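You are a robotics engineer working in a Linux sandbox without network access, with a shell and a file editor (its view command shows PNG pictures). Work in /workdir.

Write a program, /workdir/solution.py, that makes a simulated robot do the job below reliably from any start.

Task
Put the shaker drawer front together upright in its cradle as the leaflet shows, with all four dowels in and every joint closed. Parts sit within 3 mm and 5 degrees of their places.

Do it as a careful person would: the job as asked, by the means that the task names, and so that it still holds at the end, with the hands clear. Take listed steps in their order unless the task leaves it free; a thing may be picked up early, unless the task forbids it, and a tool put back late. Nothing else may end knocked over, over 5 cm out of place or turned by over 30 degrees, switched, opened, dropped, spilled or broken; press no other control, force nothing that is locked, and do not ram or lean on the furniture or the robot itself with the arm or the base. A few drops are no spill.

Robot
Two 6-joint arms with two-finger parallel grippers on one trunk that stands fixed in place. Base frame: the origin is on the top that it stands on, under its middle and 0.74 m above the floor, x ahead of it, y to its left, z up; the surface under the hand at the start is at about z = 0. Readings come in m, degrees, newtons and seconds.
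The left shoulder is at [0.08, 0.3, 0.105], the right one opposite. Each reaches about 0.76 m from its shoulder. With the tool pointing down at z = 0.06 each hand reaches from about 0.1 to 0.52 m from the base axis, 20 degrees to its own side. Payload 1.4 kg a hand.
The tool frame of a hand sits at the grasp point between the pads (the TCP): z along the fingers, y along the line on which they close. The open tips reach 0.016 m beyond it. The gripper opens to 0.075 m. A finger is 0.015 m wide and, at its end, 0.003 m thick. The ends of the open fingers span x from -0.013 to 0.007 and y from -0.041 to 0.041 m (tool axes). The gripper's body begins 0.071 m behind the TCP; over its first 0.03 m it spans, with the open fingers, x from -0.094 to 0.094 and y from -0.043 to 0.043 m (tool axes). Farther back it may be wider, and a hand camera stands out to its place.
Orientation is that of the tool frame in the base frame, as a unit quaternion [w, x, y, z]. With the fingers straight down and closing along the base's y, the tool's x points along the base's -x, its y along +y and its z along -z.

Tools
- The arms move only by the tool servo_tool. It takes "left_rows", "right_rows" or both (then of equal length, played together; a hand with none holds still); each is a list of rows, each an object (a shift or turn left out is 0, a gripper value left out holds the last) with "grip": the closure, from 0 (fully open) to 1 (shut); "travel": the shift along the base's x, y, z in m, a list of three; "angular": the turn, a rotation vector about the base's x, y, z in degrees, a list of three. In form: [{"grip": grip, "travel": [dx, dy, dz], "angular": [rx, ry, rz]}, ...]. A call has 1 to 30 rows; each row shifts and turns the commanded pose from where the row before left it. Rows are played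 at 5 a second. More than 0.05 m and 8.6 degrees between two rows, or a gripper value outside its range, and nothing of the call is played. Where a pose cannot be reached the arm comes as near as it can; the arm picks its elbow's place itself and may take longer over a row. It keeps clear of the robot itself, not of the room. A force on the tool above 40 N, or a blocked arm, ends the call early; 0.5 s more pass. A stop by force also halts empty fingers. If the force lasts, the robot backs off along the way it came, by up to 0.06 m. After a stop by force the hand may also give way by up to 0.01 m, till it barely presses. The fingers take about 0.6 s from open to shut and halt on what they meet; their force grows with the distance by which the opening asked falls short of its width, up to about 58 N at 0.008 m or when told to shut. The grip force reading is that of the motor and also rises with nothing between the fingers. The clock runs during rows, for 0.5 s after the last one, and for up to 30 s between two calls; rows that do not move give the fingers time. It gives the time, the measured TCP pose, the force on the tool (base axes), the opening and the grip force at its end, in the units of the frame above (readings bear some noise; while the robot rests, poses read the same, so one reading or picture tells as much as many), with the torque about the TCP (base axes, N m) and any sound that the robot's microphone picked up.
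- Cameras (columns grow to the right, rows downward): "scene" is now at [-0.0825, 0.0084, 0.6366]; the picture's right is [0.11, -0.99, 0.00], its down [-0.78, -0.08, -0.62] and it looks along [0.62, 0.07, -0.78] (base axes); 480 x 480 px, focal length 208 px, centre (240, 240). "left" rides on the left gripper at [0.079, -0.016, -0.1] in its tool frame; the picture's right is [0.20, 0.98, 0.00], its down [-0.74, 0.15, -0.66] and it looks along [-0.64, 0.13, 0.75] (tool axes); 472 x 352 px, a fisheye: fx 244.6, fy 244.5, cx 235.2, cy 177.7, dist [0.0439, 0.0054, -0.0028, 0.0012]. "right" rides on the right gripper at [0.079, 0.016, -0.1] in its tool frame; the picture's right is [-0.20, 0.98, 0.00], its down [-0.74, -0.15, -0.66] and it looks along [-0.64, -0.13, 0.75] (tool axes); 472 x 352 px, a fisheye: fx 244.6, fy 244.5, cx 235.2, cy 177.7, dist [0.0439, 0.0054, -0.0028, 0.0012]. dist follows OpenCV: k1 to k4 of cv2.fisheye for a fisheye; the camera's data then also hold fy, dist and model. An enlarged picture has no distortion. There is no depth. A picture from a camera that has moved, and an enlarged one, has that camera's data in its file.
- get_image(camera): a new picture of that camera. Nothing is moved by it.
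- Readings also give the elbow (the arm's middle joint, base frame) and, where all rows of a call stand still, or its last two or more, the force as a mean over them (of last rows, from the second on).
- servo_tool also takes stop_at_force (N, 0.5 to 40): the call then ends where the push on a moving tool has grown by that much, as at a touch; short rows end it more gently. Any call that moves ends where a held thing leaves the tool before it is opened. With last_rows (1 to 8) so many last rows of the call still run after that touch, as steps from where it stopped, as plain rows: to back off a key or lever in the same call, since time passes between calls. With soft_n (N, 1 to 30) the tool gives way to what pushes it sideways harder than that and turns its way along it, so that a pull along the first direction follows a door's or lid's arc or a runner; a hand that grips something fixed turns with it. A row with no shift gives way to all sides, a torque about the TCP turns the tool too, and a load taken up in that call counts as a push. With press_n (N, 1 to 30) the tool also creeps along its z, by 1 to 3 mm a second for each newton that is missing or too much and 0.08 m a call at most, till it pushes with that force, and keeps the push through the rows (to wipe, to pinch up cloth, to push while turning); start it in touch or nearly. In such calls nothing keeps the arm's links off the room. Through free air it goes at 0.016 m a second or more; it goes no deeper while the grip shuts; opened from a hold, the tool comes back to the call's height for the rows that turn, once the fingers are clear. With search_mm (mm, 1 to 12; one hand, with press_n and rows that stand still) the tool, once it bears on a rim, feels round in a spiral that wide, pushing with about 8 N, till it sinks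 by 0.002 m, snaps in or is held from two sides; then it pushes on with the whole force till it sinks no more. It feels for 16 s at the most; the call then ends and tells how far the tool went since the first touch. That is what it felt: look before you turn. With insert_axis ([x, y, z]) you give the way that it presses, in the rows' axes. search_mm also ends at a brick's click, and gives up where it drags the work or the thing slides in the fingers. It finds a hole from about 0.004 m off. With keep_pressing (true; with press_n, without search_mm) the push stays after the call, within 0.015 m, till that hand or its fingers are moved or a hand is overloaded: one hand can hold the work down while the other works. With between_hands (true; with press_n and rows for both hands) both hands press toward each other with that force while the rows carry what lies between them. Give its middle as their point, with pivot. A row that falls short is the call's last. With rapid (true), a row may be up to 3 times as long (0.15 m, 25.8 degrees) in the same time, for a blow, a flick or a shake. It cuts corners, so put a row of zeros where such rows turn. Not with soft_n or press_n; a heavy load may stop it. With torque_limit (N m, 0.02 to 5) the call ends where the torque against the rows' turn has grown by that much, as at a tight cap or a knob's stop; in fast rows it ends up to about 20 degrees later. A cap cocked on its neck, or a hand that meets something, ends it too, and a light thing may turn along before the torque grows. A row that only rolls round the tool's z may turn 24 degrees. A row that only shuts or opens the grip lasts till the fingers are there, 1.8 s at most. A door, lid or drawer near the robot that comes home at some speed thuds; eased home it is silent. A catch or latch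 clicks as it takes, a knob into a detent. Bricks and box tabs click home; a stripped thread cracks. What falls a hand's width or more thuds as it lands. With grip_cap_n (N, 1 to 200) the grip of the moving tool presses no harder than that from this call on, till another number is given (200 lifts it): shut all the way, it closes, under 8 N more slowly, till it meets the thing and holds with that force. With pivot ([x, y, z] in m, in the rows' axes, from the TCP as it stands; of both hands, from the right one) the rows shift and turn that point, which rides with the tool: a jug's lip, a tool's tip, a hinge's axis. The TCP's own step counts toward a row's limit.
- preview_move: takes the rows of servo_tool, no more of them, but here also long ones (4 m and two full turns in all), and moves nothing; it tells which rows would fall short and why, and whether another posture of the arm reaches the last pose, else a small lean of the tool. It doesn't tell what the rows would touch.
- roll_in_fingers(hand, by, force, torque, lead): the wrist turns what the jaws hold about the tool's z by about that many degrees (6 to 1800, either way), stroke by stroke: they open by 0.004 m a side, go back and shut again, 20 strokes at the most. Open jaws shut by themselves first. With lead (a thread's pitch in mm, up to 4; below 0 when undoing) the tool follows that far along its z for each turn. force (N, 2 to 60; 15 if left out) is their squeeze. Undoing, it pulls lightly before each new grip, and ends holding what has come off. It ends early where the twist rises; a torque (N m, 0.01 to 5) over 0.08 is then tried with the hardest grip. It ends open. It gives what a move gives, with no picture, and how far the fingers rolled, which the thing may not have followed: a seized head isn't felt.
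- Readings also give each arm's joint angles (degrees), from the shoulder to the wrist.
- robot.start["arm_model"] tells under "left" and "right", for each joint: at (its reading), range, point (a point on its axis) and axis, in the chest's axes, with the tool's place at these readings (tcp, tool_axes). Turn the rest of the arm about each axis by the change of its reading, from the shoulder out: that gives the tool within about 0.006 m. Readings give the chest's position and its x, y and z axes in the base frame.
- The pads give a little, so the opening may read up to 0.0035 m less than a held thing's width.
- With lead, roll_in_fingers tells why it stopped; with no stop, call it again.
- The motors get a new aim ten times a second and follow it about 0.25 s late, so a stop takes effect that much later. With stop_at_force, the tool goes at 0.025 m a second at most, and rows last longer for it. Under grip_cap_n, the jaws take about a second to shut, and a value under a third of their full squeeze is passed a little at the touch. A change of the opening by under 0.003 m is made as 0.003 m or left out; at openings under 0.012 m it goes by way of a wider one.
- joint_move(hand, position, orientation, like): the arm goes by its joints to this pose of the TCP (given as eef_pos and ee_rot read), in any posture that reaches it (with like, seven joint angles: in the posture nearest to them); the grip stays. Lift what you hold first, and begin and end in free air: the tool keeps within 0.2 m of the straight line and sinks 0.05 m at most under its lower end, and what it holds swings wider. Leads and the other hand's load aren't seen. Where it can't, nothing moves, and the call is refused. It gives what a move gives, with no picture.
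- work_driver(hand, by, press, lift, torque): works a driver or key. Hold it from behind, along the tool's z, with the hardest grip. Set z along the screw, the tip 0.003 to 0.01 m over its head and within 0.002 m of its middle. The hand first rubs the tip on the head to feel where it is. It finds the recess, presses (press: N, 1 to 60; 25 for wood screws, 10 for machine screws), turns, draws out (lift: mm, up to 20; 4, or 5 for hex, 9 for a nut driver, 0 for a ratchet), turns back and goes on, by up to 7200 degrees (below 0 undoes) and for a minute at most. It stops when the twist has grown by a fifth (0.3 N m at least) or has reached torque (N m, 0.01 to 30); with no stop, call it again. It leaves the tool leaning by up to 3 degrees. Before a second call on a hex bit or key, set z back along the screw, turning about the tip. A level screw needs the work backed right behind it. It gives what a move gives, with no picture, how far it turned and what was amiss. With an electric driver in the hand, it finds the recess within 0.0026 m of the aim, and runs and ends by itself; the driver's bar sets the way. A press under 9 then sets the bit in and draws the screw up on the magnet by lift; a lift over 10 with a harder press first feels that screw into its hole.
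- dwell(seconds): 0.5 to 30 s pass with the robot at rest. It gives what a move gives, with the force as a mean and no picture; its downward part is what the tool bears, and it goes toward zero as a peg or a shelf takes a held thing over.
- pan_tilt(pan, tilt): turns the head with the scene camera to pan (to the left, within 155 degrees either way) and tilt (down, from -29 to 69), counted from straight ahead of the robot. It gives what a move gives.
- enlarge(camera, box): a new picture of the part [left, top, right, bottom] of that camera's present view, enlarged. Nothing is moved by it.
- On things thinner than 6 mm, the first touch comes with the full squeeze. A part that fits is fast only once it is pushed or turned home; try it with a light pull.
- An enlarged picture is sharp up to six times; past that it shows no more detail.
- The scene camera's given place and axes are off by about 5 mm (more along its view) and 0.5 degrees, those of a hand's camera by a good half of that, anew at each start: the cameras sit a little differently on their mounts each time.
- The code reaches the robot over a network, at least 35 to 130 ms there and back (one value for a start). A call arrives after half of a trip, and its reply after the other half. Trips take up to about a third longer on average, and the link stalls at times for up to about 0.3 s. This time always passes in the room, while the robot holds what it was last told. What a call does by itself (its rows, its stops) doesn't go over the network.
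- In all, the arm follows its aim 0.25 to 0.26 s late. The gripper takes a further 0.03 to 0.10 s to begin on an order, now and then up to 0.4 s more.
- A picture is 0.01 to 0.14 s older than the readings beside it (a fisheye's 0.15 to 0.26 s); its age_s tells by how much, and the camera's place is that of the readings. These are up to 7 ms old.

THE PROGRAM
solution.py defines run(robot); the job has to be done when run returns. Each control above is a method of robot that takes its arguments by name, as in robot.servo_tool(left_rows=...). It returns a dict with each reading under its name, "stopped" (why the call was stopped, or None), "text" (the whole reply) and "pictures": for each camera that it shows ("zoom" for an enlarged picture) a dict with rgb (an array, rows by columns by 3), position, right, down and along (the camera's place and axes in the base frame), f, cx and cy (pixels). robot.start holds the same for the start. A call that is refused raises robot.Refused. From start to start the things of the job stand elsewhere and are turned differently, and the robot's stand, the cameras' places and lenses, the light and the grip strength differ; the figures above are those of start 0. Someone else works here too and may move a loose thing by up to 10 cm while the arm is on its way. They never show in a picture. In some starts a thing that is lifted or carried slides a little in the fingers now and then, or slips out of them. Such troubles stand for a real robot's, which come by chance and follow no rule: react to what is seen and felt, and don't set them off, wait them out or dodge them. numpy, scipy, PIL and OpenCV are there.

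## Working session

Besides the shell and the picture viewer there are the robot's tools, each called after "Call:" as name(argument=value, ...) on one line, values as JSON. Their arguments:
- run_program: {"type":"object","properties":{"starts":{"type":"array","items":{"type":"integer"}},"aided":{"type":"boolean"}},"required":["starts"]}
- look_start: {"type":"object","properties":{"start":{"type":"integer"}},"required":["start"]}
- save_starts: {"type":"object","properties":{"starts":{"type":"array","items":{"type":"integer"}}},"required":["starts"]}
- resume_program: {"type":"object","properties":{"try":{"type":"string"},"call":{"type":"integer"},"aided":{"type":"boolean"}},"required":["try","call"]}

Start 0 reads:
clock: 0.0
left_eef_pos: [0.3918, 0.2963, 0.1141]
left_ee_rot: [-0.021, 0.0, 1.0, -0.004]
left_force: [-0.1, 0.1, 0.6]
left_ft_torque: [0.0, 0.02, 0.02]
left_grip_width: 0.0749
left_gripper_force: 0.1
left_joint angles: [0.4, 25.5, 0.0, 76.1, 80.7, 89.6, 0.4]
left_elbow: [0.1941, 0.2989, 0.3428]
right_eef_pos: [0.3984, -0.299, 0.1179]
right_ee_rot: [-0.015, 0.0, 1.0, -0.005]
right_force: [-0.5, 0.1, -0.3]
right_ft_torque: [0.0, 0.0, 0.02]
right_grip_width: 0.0749
right_gripper_force: 0.1
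right_joint angles: [0.4, 26.5, 0.0, 73.7, 81.5, 90.5, 0.4]
right_elbow: [0.198, -0.299, 0.3411]
chest position: [0.0001, 0.0001, 0.1048]
chest axes: [[1.0, 0.0, 0.0], [0.0, 1.0, 0.0], [0.0, 0.0, 1.0]]
head pan, tilt: [6.2, 51.4]
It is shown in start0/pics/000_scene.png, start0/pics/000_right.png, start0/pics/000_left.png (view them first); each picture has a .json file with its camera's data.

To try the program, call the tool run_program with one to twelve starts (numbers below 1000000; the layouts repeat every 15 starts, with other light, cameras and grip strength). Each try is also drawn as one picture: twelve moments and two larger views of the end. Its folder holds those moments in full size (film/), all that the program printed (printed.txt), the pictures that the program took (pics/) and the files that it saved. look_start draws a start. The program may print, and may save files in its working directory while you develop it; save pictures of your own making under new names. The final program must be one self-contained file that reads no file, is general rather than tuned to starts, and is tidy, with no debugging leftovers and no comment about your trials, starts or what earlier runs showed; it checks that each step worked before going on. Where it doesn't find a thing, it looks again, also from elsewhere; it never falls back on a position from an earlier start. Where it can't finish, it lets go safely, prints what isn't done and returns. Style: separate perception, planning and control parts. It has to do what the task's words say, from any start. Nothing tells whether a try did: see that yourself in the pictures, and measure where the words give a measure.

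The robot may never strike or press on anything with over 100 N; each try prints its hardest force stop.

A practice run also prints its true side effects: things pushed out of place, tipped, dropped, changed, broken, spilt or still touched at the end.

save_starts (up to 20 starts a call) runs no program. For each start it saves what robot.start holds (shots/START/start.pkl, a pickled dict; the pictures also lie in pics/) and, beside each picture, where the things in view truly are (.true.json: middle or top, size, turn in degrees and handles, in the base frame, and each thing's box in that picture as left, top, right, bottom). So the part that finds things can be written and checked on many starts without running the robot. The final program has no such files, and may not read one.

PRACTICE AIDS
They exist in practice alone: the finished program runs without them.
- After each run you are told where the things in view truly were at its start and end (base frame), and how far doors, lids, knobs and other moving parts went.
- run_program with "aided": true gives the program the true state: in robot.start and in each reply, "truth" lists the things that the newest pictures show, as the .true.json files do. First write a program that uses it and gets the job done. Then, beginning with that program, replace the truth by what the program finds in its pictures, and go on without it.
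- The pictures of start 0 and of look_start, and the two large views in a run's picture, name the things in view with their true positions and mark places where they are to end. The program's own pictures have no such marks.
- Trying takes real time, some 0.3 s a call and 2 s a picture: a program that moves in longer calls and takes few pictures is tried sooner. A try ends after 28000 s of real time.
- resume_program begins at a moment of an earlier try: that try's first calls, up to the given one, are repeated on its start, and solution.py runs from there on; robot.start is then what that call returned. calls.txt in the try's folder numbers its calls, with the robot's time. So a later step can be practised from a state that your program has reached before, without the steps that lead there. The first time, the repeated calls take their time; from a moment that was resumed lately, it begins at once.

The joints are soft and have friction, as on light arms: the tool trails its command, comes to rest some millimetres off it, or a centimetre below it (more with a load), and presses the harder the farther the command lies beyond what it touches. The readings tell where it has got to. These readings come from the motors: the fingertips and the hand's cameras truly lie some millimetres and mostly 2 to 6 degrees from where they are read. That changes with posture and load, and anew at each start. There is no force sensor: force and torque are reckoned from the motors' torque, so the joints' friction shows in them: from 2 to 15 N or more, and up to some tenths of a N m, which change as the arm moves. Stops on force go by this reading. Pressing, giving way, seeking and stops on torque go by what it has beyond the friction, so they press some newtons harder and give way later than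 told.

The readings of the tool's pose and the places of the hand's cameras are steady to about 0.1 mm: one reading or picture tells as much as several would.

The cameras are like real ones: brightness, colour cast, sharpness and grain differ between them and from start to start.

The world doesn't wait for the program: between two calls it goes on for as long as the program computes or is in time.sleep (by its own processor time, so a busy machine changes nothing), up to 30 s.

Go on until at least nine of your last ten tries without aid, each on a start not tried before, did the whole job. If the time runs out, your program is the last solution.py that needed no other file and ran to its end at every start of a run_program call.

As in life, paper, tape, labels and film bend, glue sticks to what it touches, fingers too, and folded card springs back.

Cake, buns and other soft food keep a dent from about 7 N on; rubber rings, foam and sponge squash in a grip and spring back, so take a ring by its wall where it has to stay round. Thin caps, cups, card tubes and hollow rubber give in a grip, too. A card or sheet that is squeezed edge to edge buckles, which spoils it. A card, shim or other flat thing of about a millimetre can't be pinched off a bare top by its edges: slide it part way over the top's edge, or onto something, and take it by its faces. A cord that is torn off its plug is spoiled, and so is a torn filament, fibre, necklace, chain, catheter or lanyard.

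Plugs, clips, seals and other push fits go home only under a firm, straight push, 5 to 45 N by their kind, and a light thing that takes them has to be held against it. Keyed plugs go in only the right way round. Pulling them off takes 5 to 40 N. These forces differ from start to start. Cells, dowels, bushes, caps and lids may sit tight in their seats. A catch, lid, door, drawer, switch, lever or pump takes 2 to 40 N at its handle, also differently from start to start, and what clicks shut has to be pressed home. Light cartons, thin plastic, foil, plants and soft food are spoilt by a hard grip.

```bash
cd /workdir; ls -laR . | head -50; cat start0/pics/*.json; nproc; free -g; python3 -c "import numpy, scipy, cv2, PIL; print(numpy.__version__, scipy.__version__, cv2.__version__, PIL.__version__)"
```

```text
.:
total 16
drwxr-xr-x  4 agent agent 4096 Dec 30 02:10 .
drwxr-xr-x 22 root  root  4096 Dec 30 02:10 ..
drwxr-xr-x  2 agent agent 4096 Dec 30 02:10 pics
drwxr-xr-x  3 agent agent 4096 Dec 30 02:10 start0

./pics:
total 8
drwxr-xr-x 2 agent agent 4096 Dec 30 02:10 .
drwxr-xr-x 4 agent agent 4096 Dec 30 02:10 ..

./start0:
total 12
drwxr-xr-x 3 agent agent 4096 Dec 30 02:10 .
drwxr-xr-x 4 agent agent 4096 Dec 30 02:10 ..
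drwxr-xr-x 2 agent agent 4096 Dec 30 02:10 pics

./start0/pics:
total 824
drwxr-xr-x 2 agent agent   4096 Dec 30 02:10 .
drwxr-xr-x 3 agent agent   4096 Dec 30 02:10 ..
-rw-r--r-- 1 agent agent    273 Jan  1  1970 000_left.json
-rw-r--r-- 1 agent agent 215724 Jan  1  1970 000_left.png
-rw-r--r-- 1 agent agent    275 Jan  1  1970 000_right.json
-rw-r--r-- 1 agent agent 246153 Jan  1  1970 000_right.png
-rw-r--r-- 1 agent agent    197 Jan  1  1970 000_scene.json
-rw-r--r-- 1 agent agent 353589 Jan  1  1970 000_scene.png
{"position": [0.3172, 0.2798, 0.2181], "right": [-0.2044, 0.9789, -0.0005], "down": [0.7646, 0.16, 0.6244], "along": [0.6113, 0.1272, -0.7812], "f": 244.6, "cx": 235.2, "cy": 177.7, "fy": 244.5, "dist": [0.0439, 0.0054, -0.0028, 0.0012], "model": "fisheye", "age_s": 0.197}{"position": [0.3231, -0.2818, 0.2206], "right": [0.2015, 0.9793, -0.0182], "down": [0.7576, -0.144, 0.6367], "along": [0.6208, -0.1419, -0.771], "f": 244.6, "cx": 235.2, "cy": 177.7, "fy": 244.5, "dist": [0.0439, 0.0054, -0.0028, 0.0012], "model": "fisheye", "age_s": 0.236}{"position": [-0.0825, 0.0084, 0.6366], "right": [0.1073, -0.9942, 0.0], "down": [-0.7765, -0.0838, -0.6245], "along": [0.6209, 0.067, -0.781], "f": 208.5, "cx": 240.0, "cy": 240.0, "age_s": 0.019}2
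               total        used        free      shared  buff/cache   available
Mem:               3           0           3           0           0           3
Swap:              0           0           0
2.3.5 1.16.1 4.12.0 12.3.0
```

View /workdir/start0/pics/000_scene.png

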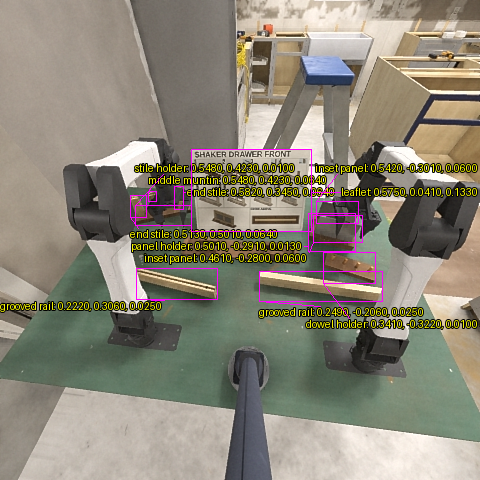

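View /workdir/start0/pics/000_right.png

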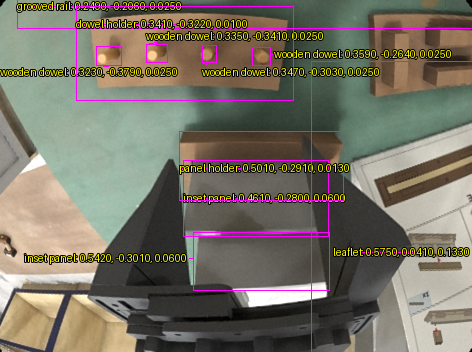

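View /workdir/start0/pics/000_left.png

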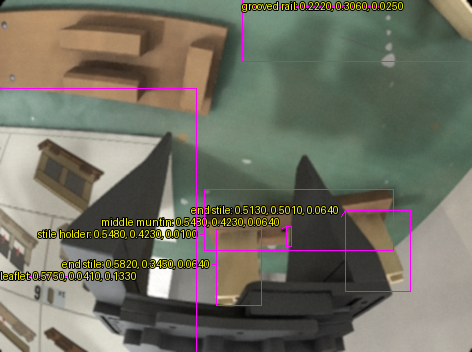

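Call:
save_starts(starts=[0,1,2,3,4,5,6,7,8,9,10,11,12,13,14])

```text
shots/0: start.pkl, pics/000_scene.true.json, pics/000_right.true.json, pics/000_left.true.json
shots/1: start.pkl, pics/000_scene.true.json, pics/000_right.true.json, pics/000_left.true.json
shots/2: start.pkl, pics/000_scene.true.json, pics/000_right.true.json, pics/000_left.true.json
shots/3: start.pkl, pics/000_scene.true.json, pics/000_right.true.json, pics/000_left.true.json
shots/4: start.pkl, pics/000_scene.true.json, pics/000_right.true.json, pics/000_left.true.json
shots/5: start.pkl, pics/000_scene.true.json, pics/000_right.true.json, pics/000_left.true.json
shots/6: start.pkl, pics/000_scene.true.json, pics/000_right.true.json, pics/000_left.true.json
shots/7: start.pkl, pics/000_scene.true.json, pics/000_right.true.json, pics/000_left.true.json
shots/8: start.pkl, pics/000_scene.true.json, pics/000_right.true.json, pics/000_left.true.json
shots/9: start.pkl, pics/000_scene.true.json, pics/000_right.true.json, pics/000_left.true.json
shots/10: start.pkl, pics/000_scene.true.json, pics/000_right.true.json, pics/000_left.true.json
shots/11: start.pkl, pics/000_scene.true.json, pics/000_right.true.json, pics/000_left.true.json
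shots/12: start.pkl, pics/000_scene.true.json, pics/000_right.true.json, pics/000_left.true.json
shots/13: start.pkl, pics/000_scene.true.json, pics/000_right.true.json, pics/000_left.true.json
shots/14: start.pkl, pics/000_scene.true.json, pics/000_right.true.json, pics/000_left.true.json
```

Call:
look_start(start=1)

```text
clock: 0.0
left_eef_pos: [0.2836, 0.4465, 0.1112]
left_ee_rot: [-0.003, -0.002, 1.0, -0.001]
left_force: [0.0, 0.0, 0.5]
left_ft_torque: [0.01, -0.02, 0.02]
left_grip_width: 0.075
left_gripper_force: 0.1
left_joint angles: [-28.7, 7.6, 0.0, 99.7, 73.0, 90.1, -28.5]
left_elbow: [0.1081, 0.3262, 0.3669]
right_eef_pos: [0.3984, -0.2962, 0.1189]
right_ee_rot: [-0.015, -0.002, 1.0, 0.003]
right_force: [-0.2, -0.8, 0.7]
right_ft_torque: [0.02, -0.01, 0.02]
right_grip_width: 0.075
right_gripper_force: 0.1
right_joint angles: [0.4, 26.6, 0.0, 73.4, 81.7, 89.6, 0.3]
right_elbow: [0.198, -0.2989, 0.3409]
chest position: [-0.0002, 0.0, 0.1049]
chest axes: [[1.0, 0.0, 0.0], [0.0, 1.0, 0.0], [0.0, 0.0, 1.0]]
head pan, tilt: [9.6, 57.6]
pictures: runs/002_start1/pics/000_scene.png, runs/002_start1/pics/000_right.png, runs/002_start1/pics/000_left.png
```

```bash
cd /workdir; cat shots/0/pics/000_scene.true.json; echo; cat shots/0/pics/000_right.true.json; echo; cat shots/0/pics/000_left.true.json; python3 -c "
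import pickle
d=pickle.load(open('shots/0/start.pkl','rb'))
for k,v in d.items():
    if k=='pictures':
        for c,p in v.items(): print(c,{a:(b.shape if a=='rgb' else b) for a,b in p.items()})
    else: print(k,repr(v))
"
```

```text
{"time_s": 0.0, "things": [{"name": "grooved rail", "centre": [0.222, 0.306, 0.025], "size": [0.38, 0.019, 0.05], "yaw": -99.0, "tilt": 0, "foot_top_z": [0.0, 0.05], "box": [136, 268, 217, 299]}, {"name": "grooved rail", "centre": [0.249, -0.206, 0.025], "size": [0.38, 0.019, 0.05], "yaw": -94.0, "tilt": 180, "foot_top_z": [0.0, 0.05], "box": [259, 271, 382, 301]}, {"name": "middle muntin", "centre": [0.548, 0.423, 0.064], "size": [0.04, 0.019, 0.106], "yaw": -66.0, "tilt": 0, "foot_top_z": [0.011, 0.117], "box": [148, 191, 156, 201]}, {"name": "end stile", "centre": [0.513, 0.501, 0.064], "size": [0.05, 0.019, 0.106], "yaw": -66.0, "tilt": 0, "foot_top_z": [0.011, 0.117], "box": [130, 195, 146, 217]}, {"name": "inset panel", "centre": [0.461, -0.28, 0.06], "size": [0.137, 0.006, 0.106], "yaw": -105.0, "tilt": 0, "foot_top_z": [0.007, 0.114], "box": [313, 215, 362, 242]}, {"name": "wooden dowel", "centre": [0.359, -0.264, 0.025], "size": [0.01, 0.01, 0.038], "yaw": -17.0, "tilt": 0, "foot_top_z": [0.006, 0.044]}, {"name": "wooden dowel", "centre": [0.335, -0.341, 0.025], "size": [0.01, 0.01, 0.038], "yaw": -17.0, "tilt": 0, "foot_top_z": [0.006, 0.044]}, {"name": "end stile", "centre": [0.582, 0.345, 0.064], "size": [0.05, 0.019, 0.106], "yaw": 114.0, "tilt": 0, "foot_top_z": [0.011, 0.117], "box": [174, 186, 183, 209]}, {"name": "inset panel", "centre": [0.542, -0.301, 0.06], "size": [0.137, 0.006, 0.106], "yaw": -105.0, "tilt": 0, "foot_top_z": [0.007, 0.114], "box": [316, 201, 358, 223]}, {"name": "wooden dowel", "centre": [0.347, -0.303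, 0.025], "size": [0.01, 0.01, 0.038], "yaw": -17.0, "tilt": 0, "foot_top_z": [0.006, 0.044]}, {"name": "wooden dowel", "centre": [0.323, -0.379, 0.025], "size": [0.01, 0.01, 0.038], "yaw": -17.0, "tilt": 0, "foot_top_z": [0.006, 0.044]}, {"name": "dowel holder", "centre": [0.341, -0.322, 0.01], "size": [0.16, 0.06, 0.019], "yaw": -107.0, "tilt": 0, "foot_top_z": [0.0, 0.019], "box": [323, 252, 375, 283]}, {"name": "panel holder", "centre": [0.501, -0.291, 0.013], "size": [0.16, 0.13, 0.025], "yaw": -105.0, "tilt": 0, "foot_top_z": [0.0, 0.025], "box": [308, 213, 355, 251]}, {"name": "stile holder", "centre": [0.548, 0.423, 0.01], "size": [0.25, 0.07, 0.019], "yaw": -66.0, "tilt": 0, "foot_top_z": [0.0, 0.019], "box": [135, 205, 191, 225]}, {"name": "leaflet", "centre": [0.575, 0.041, 0.133], "size": [0.42, 0.193, 0.265], "yaw": -84.0, "tilt": 0, "foot_top_z": [0.0, 0.265], "box": [191, 149, 311, 231]}]}
{"time_s": 0.0, "things": [{"name": "grooved rail", "centre": [0.222, 0.306, 0.025], "size": [0.38, 0.019, 0.05], "yaw": -99.0, "tilt": 0, "foot_top_z": [0.0, 0.05]}, {"name": "grooved rail", "centre": [0.249, -0.206, 0.025], "size": [0.38, 0.019, 0.05], "yaw": -94.0, "tilt": 180, "foot_top_z": [0.0, 0.05], "box": [17, -82, 506, 28]}, {"name": "middle muntin", "centre": [0.548, 0.423, 0.064], "size": [0.04, 0.019, 0.106], "yaw": -66.0, "tilt": 0, "foot_top_z": [0.011, 0.117]}, {"name": "end stile", "centre": [0.513, 0.501, 0.064], "size": [0.05, 0.019, 0.106], "yaw": -66.0, "tilt": 0, "foot_top_z": [0.011, 0.117]}, {"name": "inset panel", "centre": [0.461, -0.28, 0.06], "size": [0.137, 0.006, 0.106], "yaw": -105.0, "tilt": 0, "foot_top_z": [0.007, 0.114], "box": [183, 160, 328, 236]}, {"name": "wooden dowel", "centre": [0.359, -0.264, 0.025], "size": [0.01, 0.01, 0.038],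 "yaw": -17.0, "tilt": 0, "foot_top_z": [0.006, 0.044], "box": [252, 47, 270, 65]}, {"name": "wooden dowel", "centre": [0.335, -0.341, 0.025], "size": [0.01, 0.01, 0.038], "yaw": -17.0, "tilt": 0, "foot_top_z": [0.006, 0.044], "box": [146, 44, 167, 62]}, {"name": "end stile", "centre": [0.582, 0.345, 0.064], "size": [0.05, 0.019, 0.106], "yaw": 114.0, "tilt": 0, "foot_top_z": [0.011, 0.117]}, {"name": "inset panel", "centre": [0.542, -0.301, 0.06], "size": [0.137, 0.006, 0.106], "yaw": -105.0, "tilt": 0, "foot_top_z": [0.007, 0.114], "box": [193, 232, 329, 290]}, {"name": "wooden dowel", "centre": [0.347, -0.303, 0.025], "size": [0.01, 0.01, 0.038], "yaw": -17.0, "tilt": 0, "foot_top_z": [0.006, 0.044], "box": [202, 45, 216, 62]}, {"name": "wooden dowel", "centre": [0.323, -0.379, 0.025], "size": [0.01, 0.01, 0.038], "yaw": -17.0, "tilt": 0, "foot_top_z": [0.006, 0.044], "box": [96, 46, 121, 65]}, {"name": "dowel holder", "centre": [0.341, -0.322, 0.01], "size": [0.16, 0.06, 0.019], "yaw": -107.0, "tilt": 0, "foot_top_z": [0.0, 0.019], "box": [76, 6, 293, 100]}, {"name": "panel holder", "centre": [0.501, -0.291, 0.013], "size": [0.16, 0.13, 0.025], "yaw": -105.0, "tilt": 0, "foot_top_z": [0.0, 0.025], "box": [179, 131, 343, 200]}, {"name": "stile holder", "centre": [0.548, 0.423, 0.01], "size": [0.25, 0.07, 0.019], "yaw": -66.0, "tilt": 0, "foot_top_z": [0.0, 0.019]}, {"name": "leaflet", "centre": [0.575, 0.041, 0.133], "size": [0.42, 0.193, 0.265], "yaw": -84.0, "tilt": 0, "foot_top_z": [0.0, 0.265], "box": [311, 61, 524, 442]}]}
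{"time_s": 0.0, "things": [{"name": "grooved rail", "centre": [0.222, 0.306, 0.025], "size": [0.38, 0.019, 0.05], "yaw": -99.0, "tilt": 0, "foot_top_z": [0.0, 0.05], "box": [242, -117, 516, 61]}, {"name": "grooved rail", "centre": [0.249, -0.206, 0.025], "size": [0.38, 0.019, 0.05], "yaw": -94.0, "tilt": 180, "foot_top_z": [0.0, 0.05]}, {"name": "middle muntin", "centre": [0.548, 0.423, 0.064], "size": [0.04, 0.019, 0.106], "yaw": -66.0, "tilt": 0, "foot_top_z": [0.011, 0.117], "box": [286, 226, 291, 246]}, {"name": "end stile", "centre": [0.513, 0.501, 0.064], "size": [0.05, 0.019, 0.106], "yaw": -66.0, "tilt": 0, "foot_top_z": [0.011, 0.117], "box": [345, 210, 410, 291]}, {"name": "inset panel", "centre": [0.461, -0.28, 0.06], "size": [0.137, 0.006, 0.106], "yaw": -105.0, "tilt": 0, "foot_top_z": [0.007, 0.114]}, {"name": "wooden dowel", "centre": [0.359, -0.264, 0.025], "size": [0.01, 0.01, 0.038], "yaw": -17.0, "tilt": 0, "foot_top_z": [0.006, 0.044]}, {"name": "wooden dowel", "centre": [0.335, -0.341, 0.025], "size": [0.01, 0.01, 0.038], "yaw": -17.0, "tilt": 0, "foot_top_z": [0.006, 0.044]}, {"name": "end stile", "centre": [0.582, 0.345, 0.064], "size": [0.05, 0.019, 0.106], "yaw": 114.0, "tilt": 0, "foot_top_z": [0.011, 0.117], "box": [216, 229, 261, 305]}, {"name": "inset panel", "centre": [0.542, -0.301, 0.06], "size": [0.137, 0.006, 0.106], "yaw": -105.0, "tilt": 0, "foot_top_z": [0.007, 0.114]}, {"name": "wooden dowel", "centre": [0.347, -0.303, 0.025], "size": [0.01, 0.01, 0.038], "yaw": -17.0, "tilt": 0, "foot_top_z": [0.006, 0.044]}, {"name": "wooden dowel", "centre": [0.323, -0.379, 0.025], "size": [0.01, 0.01, 0.038], "yaw": -17.0, "tilt": 0, "foot_top_z": [0.006, 0.044]}, {"name": "dowel holder", "centre": [0.341, -0.322, 0.01], "size": [0.16, 0.06, 0.019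], "yaw": -107.0, "tilt": 0, "foot_top_z": [0.0, 0.019]}, {"name": "panel holder", "centre": [0.501, -0.291, 0.013], "size": [0.16, 0.13, 0.025], "yaw": -105.0, "tilt": 0, "foot_top_z": [0.0, 0.025]}, {"name": "stile holder", "centre": [0.548, 0.423, 0.01], "size": [0.25, 0.07, 0.019], "yaw": -66.0, "tilt": 0, "foot_top_z": [0.0, 0.019], "box": [204, 189, 393, 250]}, {"name": "leaflet", "centre": [0.575, 0.041, 0.133], "size": [0.42, 0.193, 0.265], "yaw": -84.0, "tilt": 0, "foot_top_z": [0.0, 0.265], "box": [-57, 88, 196, 444]}]}stopped None
text 'clock: 0.0\nleft_eef_pos: [0.3918, 0.2963, 0.1141]\nleft_ee_rot: [-0.021, 0.0, 1.0, -0.004]\nleft_force: [-0.1, 0.1, 0.6]\nleft_ft_torque: [0.0, 0.02, 0.02]\nleft_grip_width: 0.0749\nleft_gripper_force: 0.1\nleft_joint angles: [0.4, 25.5, 0.0, 76.1, 80.7, 89.6, 0.4]\nleft_elbow: [0.1941, 0.2989, 0.3428]\nright_eef_pos: [0.3984, -0.299, 0.1179]\nright_ee_rot: [-0.015, 0.0, 1.0, -0.005]\nright_force: [-0.5, 0.1, -0.3]\nright_ft_torque: [0.0, 0.0, 0.02]\nright_grip_width: 0.0749\nright_gripper_force: 0.1\nright_joint angles: [0.4, 26.5, 0.0, 73.7, 81.5, 90.5, 0.4]\nright_elbow: [0.198, -0.299, 0.3411]\nchest position: [0.0001, 0.0001, 0.1048]\nchest axes: [[1.0, 0.0, 0.0], [0.0, 1.0, 0.0], [0.0, 0.0, 1.0]]\nhead pan, tilt: [6.2, 51.4]'
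clock 0.0
left_eef_pos [0.3918, 0.2963, 0.1141]
left_ee_rot [-0.021, 0.0, 1.0, -0.004]
left_force [-0.1, 0.1, 0.6]
left_ft_torque [0.0, 0.02, 0.02]
left_grip_width 0.0749
left_gripper_force 0.1
left_joint angles [0.4, 25.5, 0.0, 76.1, 80.7, 89.6, 0.4]
left_elbow [0.1941, 0.2989, 0.3428]
right_eef_pos [0.3984, -0.299, 0.1179]
right_ee_rot [-0.015, 0.0, 1.0, -0.005]
right_force [-0.5, 0.1, -0.3]
right_ft_torque [0.0, 0.0, 0.02]
right_grip_width 0.0749
right_gripper_force 0.1
right_joint angles [0.4, 26.5, 0.0, 73.7, 81.5, 90.5, 0.4]
right_elbow [0.198, -0.299, 0.3411]
chest position [0.0001, 0.0001, 0.1048]
chest axes [[1.0, 0.0, 0.0], [0.0, 1.0, 0.0], [0.0, 0.0, 1.0]]
head pan, tilt [6.2, 51.4]
scene {'position': array([-0.0825,  0.0084,  0.6366]), 'right': array([ 0.1073, -0.9942,  0.    ]), 'down': array([-0.7765, -0.0838, -0.6245]), 'along': array([ 0.6209,  0.067 , -0.781 ]), 'f': 208.5, 'cx': 240.0, 'cy': 240.0, 'age_s': 0.019, 'rgb': (480, 480, 3)}
right {'position': array([ 0.3231, -0.2818,  0.2206]), 'right': array([ 0.2015,  0.9793, -0.0182]), 'down': array([ 0.7576, -0.144 ,  0.6367]), 'along': array([ 0.6208, -0.1419, -0.771 ]), 'f': 244.6, 'cx': 235.2, 'cy': 177.7, 'fy': 244.5, 'dist': array([ 0.0439,  0.0054, -0.0028,  0.0012]), 'model': 'fisheye', 'age_s': 0.236, 'rgb': (352, 472, 3)}
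left {'position': array([0.3172, 0.2798, 0.2181]), 'right': array([-2.044e-01,  9.789e-01, -5.000e-04]), 'down': array([0.7646, 0.16  , 0.6244]), 'along': array([ 0.6113,  0.1272, -0.7812]), 'f': 244.6, 'cx': 235.2, 'cy': 177.7, 'fy': 244.5, 'dist': array([ 0.0439,  0.0054, -0.0028,  0.0012]), 'model': 'fisheye', 'age_s': 0.197, 'rgb': (352, 472, 3)}
arm_model {'left': {'at': [0.39, 25.51, 0.0, 76.14, 80.71, 89.62, 0.43], 'range': [[-148.0, 173.0], [-88.0, 118.0], [0.0, 0.0], [2.0, 175.0], [-88.0, 88.0], [2.0, 178.0], [-118.0, 118.0]], 'point': [[0.06, 0.3, -0.0409], [0.08, 0.2998, 0.0], [0.08, 0.2998, 0.0], [0.1937, 0.2991, 0.2383], [0.4458, 0.2974, 0.2476], [0.4822, 0.2972, 0.172], [0.4413, 0.2972, 0.1384]], 'axis': [[0.0, 0.0, -1.0], [0.0067, 1.0, 0.0], [0.0, 0.0, 0.0], [0.0067, 1.0, 0.0], [0.0067, 1.0, 0.0], [0.9991, -0.0067, -0.0413], [0.0413, 0.0064, 0.9991]], 'slides': [False, False, False, False, False, False, False], 'tcp': [0.3919, 0.2963, 0.0093], 'tool_axes': [[-0.9991, -0.0008, 0.0413], [-0.0011, 1.0, -0.0063], [-0.0413, -0.0064, -0.9991]]}, 'right': {'at': [0.41, 26.5, 0.0, 73.7, 81.48, 90.55, 0.37], 'range': [[-148.0, 173.0], [-88.0, 118.0], [0.0, 0.0], [2.0, 175.0], [-88.0, 88.0], [2.0, 178.0], [-118.0, 118.0]], 'point': [[0.06, -0.3, -0.0409], [0.08, -0.2998, 0.0], [0.08, -0.2998, 0.0], [0.1978, -0.299, 0.2363], [0.4495, -0.2972, 0.252], [0.4869, -0.2969, 0.1768], [0.4463, -0.2975, 0.1427]], 'axis': [[0.0, 0.0, 1.0], [-0.0072, 1.0, 0.0], [0.0, 0.0, 0.0], [-0.0072, 1.0, 0.0], [-0.0072, 1.0, 0.0], [-0.9995, -0.0072, 0.0294], [-0.0293, -0.0097, -0.9995]], 'slides': [False, False, False, False, False, False, False], 'tcp': [0.3985, -0.2989, 0.0131], 'tool_axes': [[-0.9996, -0.0007, 0.0293], [-0.001, 1.0, -0.0097], [-0.0293, -0.0097, -0.9995]]}}
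```

View /workdir/runs/002_start1/pics/000_scene.png

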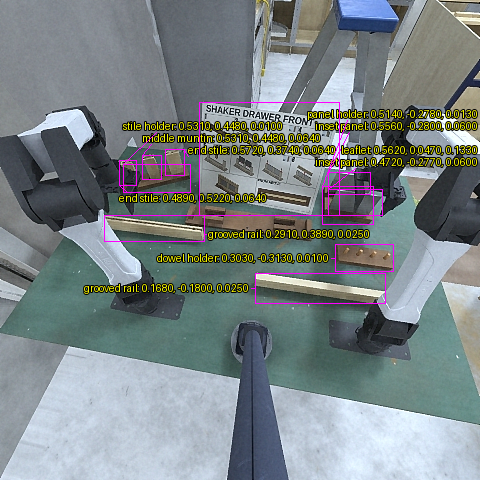

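```bash
cd /workdir; cat > solution.py <<'EOF'
def run(robot):
    for t in robot.start.get("truth", []) if isinstance(robot.start.get("truth"), list) else [robot.start.get("truth")]:
        print(t)
    for box in ([190,95,350,255],[195,100,275,180],[265,100,345,180],[195,145,275,225],[255,145,335,225],[180,160,340,320],[100,190,210,300],[250,230,400,330],[110,130,200,220],[310,160,390,240]):
        r = robot.enlarge(camera="scene", box=box)
        print(r["text"]); print({k:(v.shape if k=='rgb' else v) for k,v in r["pictures"]["zoom"].items()})
EOF
python3 - <<'EOF'
import json
for s in range(15):
    seen={}
    print('--',s)
    d=json.load(open(f'/workdir/shots/{s}/pics/000_scene.true.json'))
    for t in sorted(d['things'],key=lambda t:t['name']):
        if 'wooden' in t['name']: continue
        print('  ',t['name'],t['centre'],t['size'],t['yaw'],t['tilt'],t['foot_top_z'])
EOF
```

```text
-- 0
   dowel holder [0.341, -0.322, 0.01] [0.16, 0.06, 0.019] -107.0 0 [0.0, 0.019]
   end stile [0.513, 0.501, 0.064] [0.05, 0.019, 0.106] -66.0 0 [0.011, 0.117]
   end stile [0.582, 0.345, 0.064] [0.05, 0.019, 0.106] 114.0 0 [0.011, 0.117]
   grooved rail [0.222, 0.306, 0.025] [0.38, 0.019, 0.05] -99.0 0 [0.0, 0.05]
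   grooved rail [0.249, -0.206, 0.025] [0.38, 0.019, 0.05] -94.0 180 [0.0, 0.05]
   inset panel [0.461, -0.28, 0.06] [0.137, 0.006, 0.106] -105.0 0 [0.007, 0.114]
   inset panel [0.542, -0.301, 0.06] [0.137, 0.006, 0.106] -105.0 0 [0.007, 0.114]
   leaflet [0.575, 0.041, 0.133] [0.42, 0.193, 0.265] -84.0 0 [0.0, 0.265]
   middle muntin [0.548, 0.423, 0.064] [0.04, 0.019, 0.106] -66.0 0 [0.011, 0.117]
   panel holder [0.501, -0.291, 0.013] [0.16, 0.13, 0.025] -105.0 0 [0.0, 0.025]
   stile holder [0.548, 0.423, 0.01] [0.25, 0.07, 0.019] -66.0 0 [0.0, 0.019]
-- 1
   dowel holder [0.303, -0.313, 0.01] [0.16, 0.06, 0.019] -90.0 0 [0.0, 0.019]
   end stile [0.489, 0.522, 0.064] [0.05, 0.019, 0.106] -61.0 0 [0.011, 0.117]
   end stile [0.572, 0.374, 0.064] [0.05, 0.019, 0.106] 119.0 0 [0.011, 0.117]
   grooved rail [0.291, 0.389, 0.025] [0.38, 0.019, 0.05] -89.0 0 [0.0, 0.05]
   grooved rail [0.168, -0.18, 0.025] [0.38, 0.019, 0.05] -90.0 180 [0.0, 0.05]
   inset panel [0.472, -0.277, 0.06] [0.137, 0.006, 0.106] -92.0 0 [0.007, 0.114]
   inset panel [0.556, -0.28, 0.06] [0.137, 0.006, 0.106] -92.0 0 [0.007, 0.114]
   leaflet [0.562, 0.047, 0.133] [0.42, 0.193, 0.265] -94.0 0 [0.0, 0.265]
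   middle muntin [0.531, 0.448, 0.064] [0.04, 0.019, 0.106] -61.0 0 [0.011, 0.117]
   panel holder [0.514, -0.278, 0.013] [0.16, 0.13, 0.025] -92.0 0 [0.0, 0.025]
   stile holder [0.531, 0.448, 0.01] [0.25, 0.07, 0.019] -61.0 0 [0.0, 0.019]
-- 2
   dowel holder [0.292, -0.225, 0.01] [0.16, 0.06, 0.019] -58.0 0 [0.0, 0.019]
   end stile [0.449, 0.515, 0.064] [0.05, 0.019, 0.106] -107.0 0 [0.011, 0.117]
   end stile [0.398, 0.353, 0.064] [0.05, 0.019, 0.106] 73.0 0 [0.011, 0.117]
   grooved rail [0.206, 0.398, 0.025] [0.38, 0.019, 0.05] -109.0 0 [0.0, 0.05]
   grooved rail [0.166, -0.171, 0.025] [0.38, 0.019, 0.05] -84.0 180 [0.0, 0.05]
   inset panel [0.484, -0.281, 0.06] [0.137, 0.006, 0.106] -75.0 0 [0.007, 0.114]
   inset panel [0.565, -0.258, 0.06] [0.137, 0.006, 0.106] -75.0 0 [0.007, 0.114]
   leaflet [0.564, 0.067, 0.133] [0.42, 0.193, 0.265] -92.0 0 [0.0, 0.265]
   middle muntin [0.423, 0.434, 0.064] [0.04, 0.019, 0.106] -107.0 0 [0.011, 0.117]
   panel holder [0.525, -0.269, 0.013] [0.16, 0.13, 0.025] -75.0 0 [0.0, 0.025]
   stile holder [0.423, 0.434, 0.01] [0.25, 0.07, 0.019] -107.0 0 [0.0, 0.019]
-- 3
   dowel holder [0.259, -0.608, 0.01] [0.16, 0.06, 0.019] -81.0 0 [0.0, 0.019]
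   end stile [0.424, 0.227, 0.064] [0.05, 0.019, 0.106] -77.0 0 [0.011, 0.117]
   end stile [0.462, 0.061, 0.064] [0.05, 0.019, 0.106] 103.0 0 [0.011, 0.117]
   grooved rail [0.142, -0.084, 0.025] [0.38, 0.019, 0.05] -91.0 0 [0.0, 0.05]
   grooved rail [0.1, -0.559, 0.025] [0.38, 0.019, 0.05] -96.0 180 [0.0, 0.05]
   inset panel [0.364, -0.588, 0.06] [0.137, 0.006, 0.106] -105.0 0 [0.007, 0.114]
   inset panel [0.445, -0.609, 0.06] [0.137, 0.006, 0.106] -105.0 0 [0.007, 0.114]
   middle muntin [0.443, 0.144, 0.064] [0.04, 0.019, 0.106] -77.0 0 [0.011, 0.117]
   panel holder [0.404, -0.598, 0.013] [0.16, 0.13, 0.025] -105.0 0 [0.0, 0.025]
   stile holder [0.443, 0.144, 0.01] [0.25, 0.07, 0.019] -77.0 0 [0.0, 0.019]
-- 4
   dowel holder [0.267, -0.268, 0.01] [0.16, 0.06, 0.019] -129.0 0 [0.0, 0.019]
   end stile [0.5, 0.549, 0.064] [0.05, 0.019, 0.106] -88.0 0 [0.011, 0.117]
   end stile [0.505, 0.379, 0.064] [0.05, 0.019, 0.106] 92.0 0 [0.011, 0.117]
   grooved rail [0.274, 0.303, 0.025] [0.38, 0.019, 0.05] -102.0 0 [0.0, 0.05]
   grooved rail [0.151, -0.202, 0.025] [0.38, 0.019, 0.05] -85.0 180 [0.0, 0.05]
   inset panel [0.519, -0.271, 0.06] [0.137, 0.006, 0.106] -124.0 0 [0.007, 0.114]
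   inset panel [0.588, -0.318, 0.06] [0.137, 0.006, 0.106] -124.0 0 [0.007, 0.114]
   leaflet [0.58, 0.111, 0.133] [0.42, 0.193, 0.265] -90.0 0 [0.0, 0.265]
   middle muntin [0.502, 0.464, 0.064] [0.04, 0.019, 0.106] -88.0 0 [0.011, 0.117]
   panel holder [0.554, -0.295, 0.013] [0.16, 0.13, 0.025] -124.0 0 [0.0, 0.025]
   stile holder [0.502, 0.464, 0.01] [0.25, 0.07, 0.019] -88.0 0 [0.0, 0.019]
-- 5
   dowel holder [0.334, -0.311, 0.01] [0.16, 0.06, 0.019] -74.0 0 [0.0, 0.019]
   end stile [0.491, 0.557, 0.064] [0.05, 0.019, 0.106] -98.0 0 [0.011, 0.117]
   end stile [0.468, 0.389, 0.064] [0.05, 0.019, 0.106] 82.0 0 [0.011, 0.117]
   grooved rail [0.219, 0.383, 0.025] [0.38, 0.019, 0.05] -93.0 0 [0.0, 0.05]
   grooved rail [0.179, -0.223, 0.025] [0.38, 0.019, 0.05] -92.0 180 [0.0, 0.05]
   inset panel [0.456, -0.284, 0.06] [0.137, 0.006, 0.106] -105.0 0 [0.007, 0.114]
   inset panel [0.537, -0.306, 0.06] [0.137, 0.006, 0.106] -105.0 0 [0.007, 0.114]
   leaflet [0.591, 0.074, 0.133] [0.42, 0.193, 0.265] -85.0 0 [0.0, 0.265]
   middle muntin [0.48, 0.473, 0.064] [0.04, 0.019, 0.106] -98.0 0 [0.011, 0.117]
   panel holder [0.496, -0.295, 0.013] [0.16, 0.13, 0.025] -105.0 0 [0.0, 0.025]
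   stile holder [0.48, 0.473, 0.01] [0.25, 0.07, 0.019] -98.0 0 [0.0, 0.019]
-- 6
   dowel holder [0.3, -0.246, 0.01] [0.16, 0.06, 0.019] -69.0 0 [0.0, 0.019]
   end stile [0.547, 0.536, 0.064] [0.05, 0.019, 0.106] -120.0 0 [0.011, 0.117]
   end stile [0.462, 0.389, 0.064] [0.05, 0.019, 0.106] 60.0 0 [0.011, 0.117]
   grooved rail [0.313, 0.329, 0.025] [0.38, 0.019, 0.05] -109.0 0 [0.0, 0.05]
   grooved rail [0.207, -0.256, 0.025] [0.38, 0.019, 0.05] -91.0 180 [0.0, 0.05]
   inset panel [0.513, -0.284, 0.06] [0.137, 0.006, 0.106] -111.0 0 [0.007, 0.114]
   inset panel [0.592, -0.315, 0.06] [0.137, 0.006, 0.106] -111.0 0 [0.007, 0.114]
   leaflet [0.58, 0.095, 0.133] [0.42, 0.193, 0.265] -102.0 0 [0.0, 0.265]
   middle muntin [0.505, 0.462, 0.064] [0.04, 0.019, 0.106] -120.0 0 [0.011, 0.117]
   panel holder [0.553, -0.3, 0.013] [0.16, 0.13, 0.025] -111.0 0 [0.0, 0.025]
   stile holder [0.505, 0.462, 0.01] [0.25, 0.07, 0.019] -120.0 0 [0.0, 0.019]
-- 7
   dowel holder [0.346, -0.563, 0.01] [0.16, 0.06, 0.019] -96.0 0 [0.0, 0.019]
   end stile [0.45, 0.245, 0.064] [0.05, 0.019, 0.106] -62.0 0 [0.011, 0.117]
   end stile [0.53, 0.095, 0.064] [0.05, 0.019, 0.106] 118.0 0 [0.011, 0.117]
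   grooved rail [0.125, 0.012, 0.025] [0.38, 0.019, 0.05] -88.0 0 [0.0, 0.05]
   grooved rail [0.215, -0.46, 0.025] [0.38, 0.019, 0.05] -106.0 180 [0.0, 0.05]
   inset panel [0.44, -0.602, 0.06] [0.137, 0.006, 0.106] -90.0 0 [0.007, 0.114]
   inset panel [0.524, -0.603, 0.06] [0.137, 0.006, 0.106] -90.0 0 [0.007, 0.114]
   middle muntin [0.49, 0.17, 0.064] [0.04, 0.019, 0.106] -62.0 0 [0.011, 0.117]
   panel holder [0.482, -0.603, 0.013] [0.16, 0.13, 0.025] -90.0 0 [0.0, 0.025]
   stile holder [0.49, 0.17, 0.01] [0.25, 0.07, 0.019] -62.0 0 [0.0, 0.019]
-- 8
   dowel holder [0.293, -0.278, 0.01] [0.16, 0.06, 0.019] -127.0 0 [0.0, 0.019]
   end stile [0.499, 0.532, 0.064] [0.05, 0.019, 0.106] -107.0 0 [0.011, 0.117]
   end stile [0.448, 0.37, 0.064] [0.05, 0.019, 0.106] 73.0 0 [0.011, 0.117]
   grooved rail [0.291, 0.41, 0.025] [0.38, 0.019, 0.05] -93.0 0 [0.0, 0.05]
   grooved rail [0.156, -0.24, 0.025] [0.38, 0.019, 0.05] -93.0 180 [0.0, 0.05]
   inset panel [0.498, -0.271, 0.06] [0.137, 0.006, 0.106] -85.0 0 [0.007, 0.114]
   inset panel [0.582, -0.263, 0.06] [0.137, 0.006, 0.106] -85.0 0 [0.007, 0.114]
   leaflet [0.56, 0.077, 0.133] [0.42, 0.193, 0.265] -89.0 0 [0.0, 0.265]
   middle muntin [0.473, 0.451, 0.064] [0.04, 0.019, 0.106] -107.0 0 [0.011, 0.117]
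   panel holder [0.54, -0.267, 0.013] [0.16, 0.13, 0.025] -85.0 0 [0.0, 0.025]
   stile holder [0.473, 0.451, 0.01] [0.25, 0.07, 0.019] -107.0 0 [0.0, 0.019]
-- 9
   dowel holder [0.307, -0.296, 0.01] [0.16, 0.06, 0.019] -84.0 0 [0.0, 0.019]
   end stile [0.375, 0.51, 0.064] [0.05, 0.019, 0.106] -74.0 0 [0.011, 0.117]
   end stile [0.423, 0.347, 0.064] [0.05, 0.019, 0.106] 106.0 0 [0.011, 0.117]
   grooved rail [0.222, 0.351, 0.025] [0.38, 0.019, 0.05] -91.0 0 [0.0, 0.05]
   grooved rail [0.178, -0.104, 0.025] [0.38, 0.019, 0.05] -78.0 180 [0.0, 0.05]
   inset panel [0.414, -0.268, 0.06] [0.137, 0.006, 0.106] -82.0 3 [0.007, 0.114]
   inset panel [0.499, -0.256, 0.06] [0.137, 0.006, 0.106] -82.0 0 [0.007, 0.114]
   leaflet [0.597, 0.146, 0.133] [0.42, 0.193, 0.265] -87.0 0 [0.0, 0.265]
   middle muntin [0.399, 0.429, 0.064] [0.04, 0.019, 0.106] -74.0 0 [0.011, 0.117]
   panel holder [0.457, -0.262, 0.013] [0.16, 0.13, 0.025] -82.0 0 [0.0, 0.025]
   stile holder [0.399, 0.429, 0.01] [0.25, 0.07, 0.019] -74.0 0 [0.0, 0.019]
-- 10
   dowel holder [0.341, -0.267, 0.01] [0.16, 0.06, 0.019] -70.0 0 [0.0, 0.019]
   end stile [0.395, 0.457, 0.064] [0.05, 0.019, 0.106] -69.0 0 [0.011, 0.117]
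   end stile [0.456, 0.298, 0.064] [0.05, 0.019, 0.106] 111.0 0 [0.011, 0.117]
   grooved rail [0.253, 0.324, 0.025] [0.38, 0.019, 0.05] -96.0 0 [0.0, 0.05]
   grooved rail [0.192, -0.14, 0.025] [0.38, 0.019, 0.05] -71.0 180 [0.0, 0.05]
   inset panel [0.475, -0.297, 0.06] [0.137, 0.006, 0.106] -104.0 0 [0.007, 0.114]
   inset panel [0.557, -0.318, 0.06] [0.137, 0.006, 0.106] -104.0 0 [0.007, 0.114]
   leaflet [0.619, 0.06, 0.133] [0.42, 0.193, 0.265] -90.0 0 [0.0, 0.265]
   middle muntin [0.426, 0.377, 0.064] [0.04, 0.019, 0.106] -69.0 0 [0.011, 0.117]
   panel holder [0.516, -0.307, 0.013] [0.16, 0.13, 0.025] -104.0 0 [0.0, 0.025]
   stile holder [0.426, 0.377, 0.01] [0.25, 0.07, 0.019] -69.0 0 [0.0, 0.019]
-- 11
   dowel holder [0.328, -0.282, 0.01] [0.16, 0.06, 0.019] -92.0 0 [0.0, 0.019]
   end stile [0.514, 0.54, 0.064] [0.05, 0.019, 0.106] -84.0 0 [0.011, 0.117]
   end stile [0.531, 0.371, 0.064] [0.05, 0.019, 0.106] 96.0 0 [0.011, 0.117]
   grooved rail [0.319, 0.348, 0.025] [0.38, 0.019, 0.05] -102.0 0 [0.0, 0.05]
   grooved rail [0.254, -0.225, 0.025] [0.38, 0.019, 0.05] -85.0 180 [0.0, 0.05]
   inset panel [0.413, -0.307, 0.06] [0.137, 0.006, 0.106] -98.0 0 [0.007, 0.114]
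   inset panel [0.496, -0.319, 0.06] [0.137, 0.006, 0.106] -98.0 0 [0.007, 0.114]
   leaflet [0.588, 0.011, 0.133] [0.42, 0.193, 0.265] -86.0 0 [0.0, 0.265]
   middle muntin [0.523, 0.456, 0.064] [0.04, 0.019, 0.106] -84.0 0 [0.011, 0.117]
   panel holder [0.455, -0.313, 0.013] [0.16, 0.13, 0.025] -98.0 0 [0.0, 0.025]
   stile holder [0.523, 0.456, 0.01] [0.25, 0.07, 0.019] -84.0 0 [0.0, 0.019]
-- 12
   dowel holder [0.3, -0.28, 0.01] [0.16, 0.06, 0.019] -88.0 0 [0.0, 0.019]
   end stile [0.466, 0.549, 0.064] [0.05, 0.019, 0.106] -121.0 0 [0.011, 0.117]
   end stile [0.379, 0.403, 0.064] [0.05, 0.019, 0.106] 59.0 0 [0.011, 0.117]
   grooved rail [0.14, 0.248, 0.025] [0.38, 0.019, 0.05] -94.0 0 [0.0, 0.05]
   grooved rail [0.21, -0.263, 0.025] [0.38, 0.019, 0.05] -84.0 180 [0.0, 0.05]
   inset panel [0.412, -0.258, 0.06] [0.137, 0.006, 0.106] -87.0 0 [0.007, 0.114]
   inset panel [0.496, -0.253, 0.06] [0.137, 0.006, 0.106] -87.0 0 [0.007, 0.114]
   leaflet [0.548, 0.073, 0.133] [0.42, 0.193, 0.265] -90.0 0 [0.0, 0.265]
   middle muntin [0.423, 0.476, 0.064] [0.04, 0.019, 0.106] -121.0 0 [0.011, 0.117]
   panel holder [0.454, -0.255, 0.013] [0.16, 0.13, 0.025] -87.0 0 [0.0, 0.025]
   stile holder [0.423, 0.476, 0.01] [0.25, 0.07, 0.019] -121.0 0 [0.0, 0.019]
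-- 13
   dowel holder [0.241, -0.214, 0.01] [0.16, 0.06, 0.019] -87.0 0 [0.0, 0.019]
   end stile [0.476, 0.506, 0.064] [0.05, 0.019, 0.106] -77.0 0 [0.011, 0.117]
   end stile [0.513, 0.34, 0.064] [0.05, 0.019, 0.106] 103.0 0 [0.011, 0.117]
   grooved rail [0.208, 0.342, 0.025] [0.38, 0.019, 0.05] -100.0 0 [0.0, 0.05]
   grooved rail [0.153, -0.159, 0.025] [0.38, 0.019, 0.05] -92.0 180 [0.0, 0.05]
   inset panel [0.441, -0.313, 0.06] [0.137, 0.006, 0.106] -72.0 0 [0.007, 0.114]
   inset panel [0.521, -0.287, 0.06] [0.137, 0.006, 0.106] -72.0 0 [0.007, 0.114]
   leaflet [0.535, 0.051, 0.133] [0.42, 0.193, 0.265] -87.0 0 [0.0, 0.265]
   middle muntin [0.495, 0.423, 0.064] [0.04, 0.019, 0.106] -77.0 0 [0.011, 0.117]
   panel holder [0.481, -0.3, 0.013] [0.16, 0.13, 0.025] -72.0 0 [0.0, 0.025]
   stile holder [0.495, 0.423, 0.01] [0.25, 0.07, 0.019] -77.0 0 [0.0, 0.019]
-- 14
   dowel holder [0.303, -0.313, 0.01] [0.16, 0.06, 0.019] -105.0 0 [0.0, 0.019]
   end stile [0.49, 0.539, 0.064] [0.05, 0.019, 0.106] -93.0 0 [0.011, 0.117]
   end stile [0.48, 0.369, 0.064] [0.05, 0.019, 0.106] 87.0 0 [0.011, 0.117]
   grooved rail [0.253, 0.374, 0.025] [0.38, 0.019, 0.05] -97.0 0 [0.0, 0.05]
   grooved rail [0.197, -0.259, 0.025] [0.38, 0.019, 0.05] -99.0 180 [0.0, 0.05]
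   inset panel [0.498, -0.297, 0.06] [0.137, 0.006, 0.106] -81.0 0 [0.007, 0.114]
   inset panel [0.581, -0.283, 0.06] [0.137, 0.006, 0.106] -81.0 0 [0.007, 0.114]
   leaflet [0.577, 0.074, 0.133] [0.42, 0.193, 0.265] -95.0 0 [0.0, 0.265]
   middle muntin [0.485, 0.454, 0.064] [0.04, 0.019, 0.106] -93.0 0 [0.011, 0.117]
   panel holder [0.54, -0.29, 0.013] [0.16, 0.13, 0.025] -81.0 0 [0.0, 0.025]
   stile holder [0.485, 0.454, 0.01] [0.25, 0.07, 0.019] -93.0 0 [0.0, 0.019]
```

Call:
run_program(starts=[1], aided=true)

```text
start 1: the program ran to its end; ended at 1 s after 10 calls; force stops 0; side effects: none; picture: runs/003_start1/film.png
truly, at the start (base frame, m): grooved rail middle [0.291, 0.389, 0.025], turned -89.0 degrees; grooved rail middle [0.168, -0.18, 0.025], turned -90.0 degrees; middle muntin middle [0.531, 0.448, 0.064], turned -61.0 degrees; end stile middle [0.489, 0.522, 0.064], turned -61.0 degrees; inset panel middle [0.472, -0.277, 0.06], turned -92.0 degrees; wooden dowel middle [0.303, -0.253, 0.025], turned 0.0 degrees; wooden dowel middle [0.303, -0.333, 0.025], turned 0.0 degrees; end stile middle [0.572, 0.374, 0.064], turned 119.0 degrees; inset panel middle [0.556, -0.28, 0.06], turned -92.0 degrees; wooden dowel middle [0.303, -0.293, 0.025], turned 0.0 degrees; wooden dowel middle [0.303, -0.373, 0.025], turned 0.0 degrees; dowel holder middle [0.303, -0.313, 0.01], turned -90.0 degrees; panel holder middle [0.514, -0.278, 0.013], turned -92.0 degrees; stile holder middle [0.531, 0.448, 0.01], turned -61.0 degrees; leaflet middle [0.562, 0.047, 0.133], turned -94.0 degrees
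truly, at the end (base frame, m): grooved rail middle [0.291, 0.389, 0.025], turned -89.0 degrees; grooved rail middle [0.168, -0.18, 0.025], turned -90.0 degrees; middle muntin middle [0.531, 0.448, 0.064], turned -61.0 degrees; end stile middle [0.489, 0.522, 0.064], turned -61.0 degrees; inset panel middle [0.472, -0.277, 0.06], turned -92.0 degrees; wooden dowel middle [0.303, -0.253, 0.025], turned 0.0 degrees; wooden dowel middle [0.303, -0.333, 0.025], turned 0.0 degrees; end stile middle [0.572, 0.374, 0.064], turned 119.0 degrees; inset panel middle [0.556, -0.28, 0.06], turned -92.0 degrees; wooden dowel middle [0.303, -0.293, 0.025], turned 0.0 degrees; wooden dowel middle [0.303, -0.373, 0.025], turned 0.0 degrees; dowel holder middle [0.303, -0.313, 0.01], turned -90.0 degrees; panel holder middle [0.514, -0.278, 0.013], turned -92.0 degrees; stile holder middle [0.531, 0.448, 0.01], turned -61.0 degrees; leaflet middle [0.562, 0.047, 0.133], turned -94.0 degrees
0, 'cy': 840.0, 'age_s': 0.03, 'rgb': (480, 480, 3)}
6.00 times; it has an f, cx and cy of its own
{'position': array([-0.0897,  0.0119,  0.6285]), 'right': array([ 0.1665, -0.986 ,  0.    ]), 'down': array([-0.8323, -0.1405, -0.5363]), 'along': array([ 0.5288,  0.0893, -0.844 ]), 'f': 1355.8, 'cx': -150.0, 'cy': 840.0, 'age_s': 0.023, 'rgb': (480, 480, 3)}
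6.00 times; it has an f, cx and cy of its own
{'position': array([-0.0897,  0.0119,  0.6285]), 'right': array([ 0.1665, -0.986 ,  0.    ]), 'down': array([-0.8323, -0.1405, -0.5363]), 'along': array([ 0.5288,  0.0893, -0.844 ]), 'f': 1355.8, 'cx': 270.0, 'cy': 570.0, 'age_s': 0.017, 'rgb': (480, 480, 3)}
6.00 times; it has an f, cx and cy of its own
{'position': array([-0.0897,  0.0119,  0.6285]), 'right': array([ 0.1665, -0.986 ,  0.    ]), 'down': array([-0.8323, -0.1405, -0.5363]), 'along': array([ 0.5288,  0.0893, -0.844 ]), 'f': 1355.8, 'cx': -90.0, 'cy': 570.0, 'age_s': 0.024, 'rgb': (480, 480, 3)}
3.00 times; it has an f, cx and cy of its own
{'position': array([-0.0897,  0.0119,  0.6285]), 'right': array([ 0.1665, -0.986 ,  0.    ]), 'down': array([-0.8323, -0.1405, -0.5363]), 'along': array([ 0.5288,  0.0893, -0.844 ]), 'f': 677.9, 'cx': 180.0, 'cy': 240.0, 'age_s': 0.017, 'rgb': (480, 480, 3)}
4.36 times; it has an f, cx and cy of its own
{'position': array([-0.0897,  0.0119,  0.6285]), 'right': array([ 0.1665, -0.986 ,  0.    ]), 'down': array([-0.8323, -0.1405, -0.5363]), 'along': array([ 0.5288,  0.0893, -0.844 ]), 'f': 986.1, 'cx': 610.9, 'cy': 218.2, 'age_s': 0.044, 'rgb': (480, 480, 3)}
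3.20 times; it has an f, cx and cy of its own
{'position': array([-0.0897,  0.0119,  0.6285]), 'right': array([ 0.1665, -0.986 ,  0.    ]), 'down': array([-0.8323, -0.1405, -0.5363]), 'along': array([ 0.5288,  0.0893, -0.844 ]), 'f': 723.1, 'cx': -32.0, 'cy': 112.0, 'age_s': 0.027, 'rgb': (480, 480, 3)}
5.33 times; it has an f, cx and cy of its own
{'position': array([-0.0897,  0.0119,  0.6285]), 'right': array([ 0.1665, -0.986 ,  0.    ]), 'down': array([-0.8323, -0.1405, -0.5363]), 'along': array([ 0.5288,  0.0893, -0.844 ]), 'f': 1205.2, 'cx': 693.3, 'cy': 586.7, 'age_s': 0.021, 'rgb': (480, 480, 3)}
6.00 times; it has an f, cx and cy of its own
{'position': array([-0.0897,  0.0119,  0.6285]), 'right': array([ 0.1665, -0.986 ,  0.    ]), 'down': array([-0.8323, -0.1405, -0.5363]), 'along': array([ 0.5288,  0.0893, -0.844 ]), 'f': 1355.8, 'cx': -420.0, 'cy': 480.0, 'age_s': 0.048, 'rgb': (480, 480, 3)}
```

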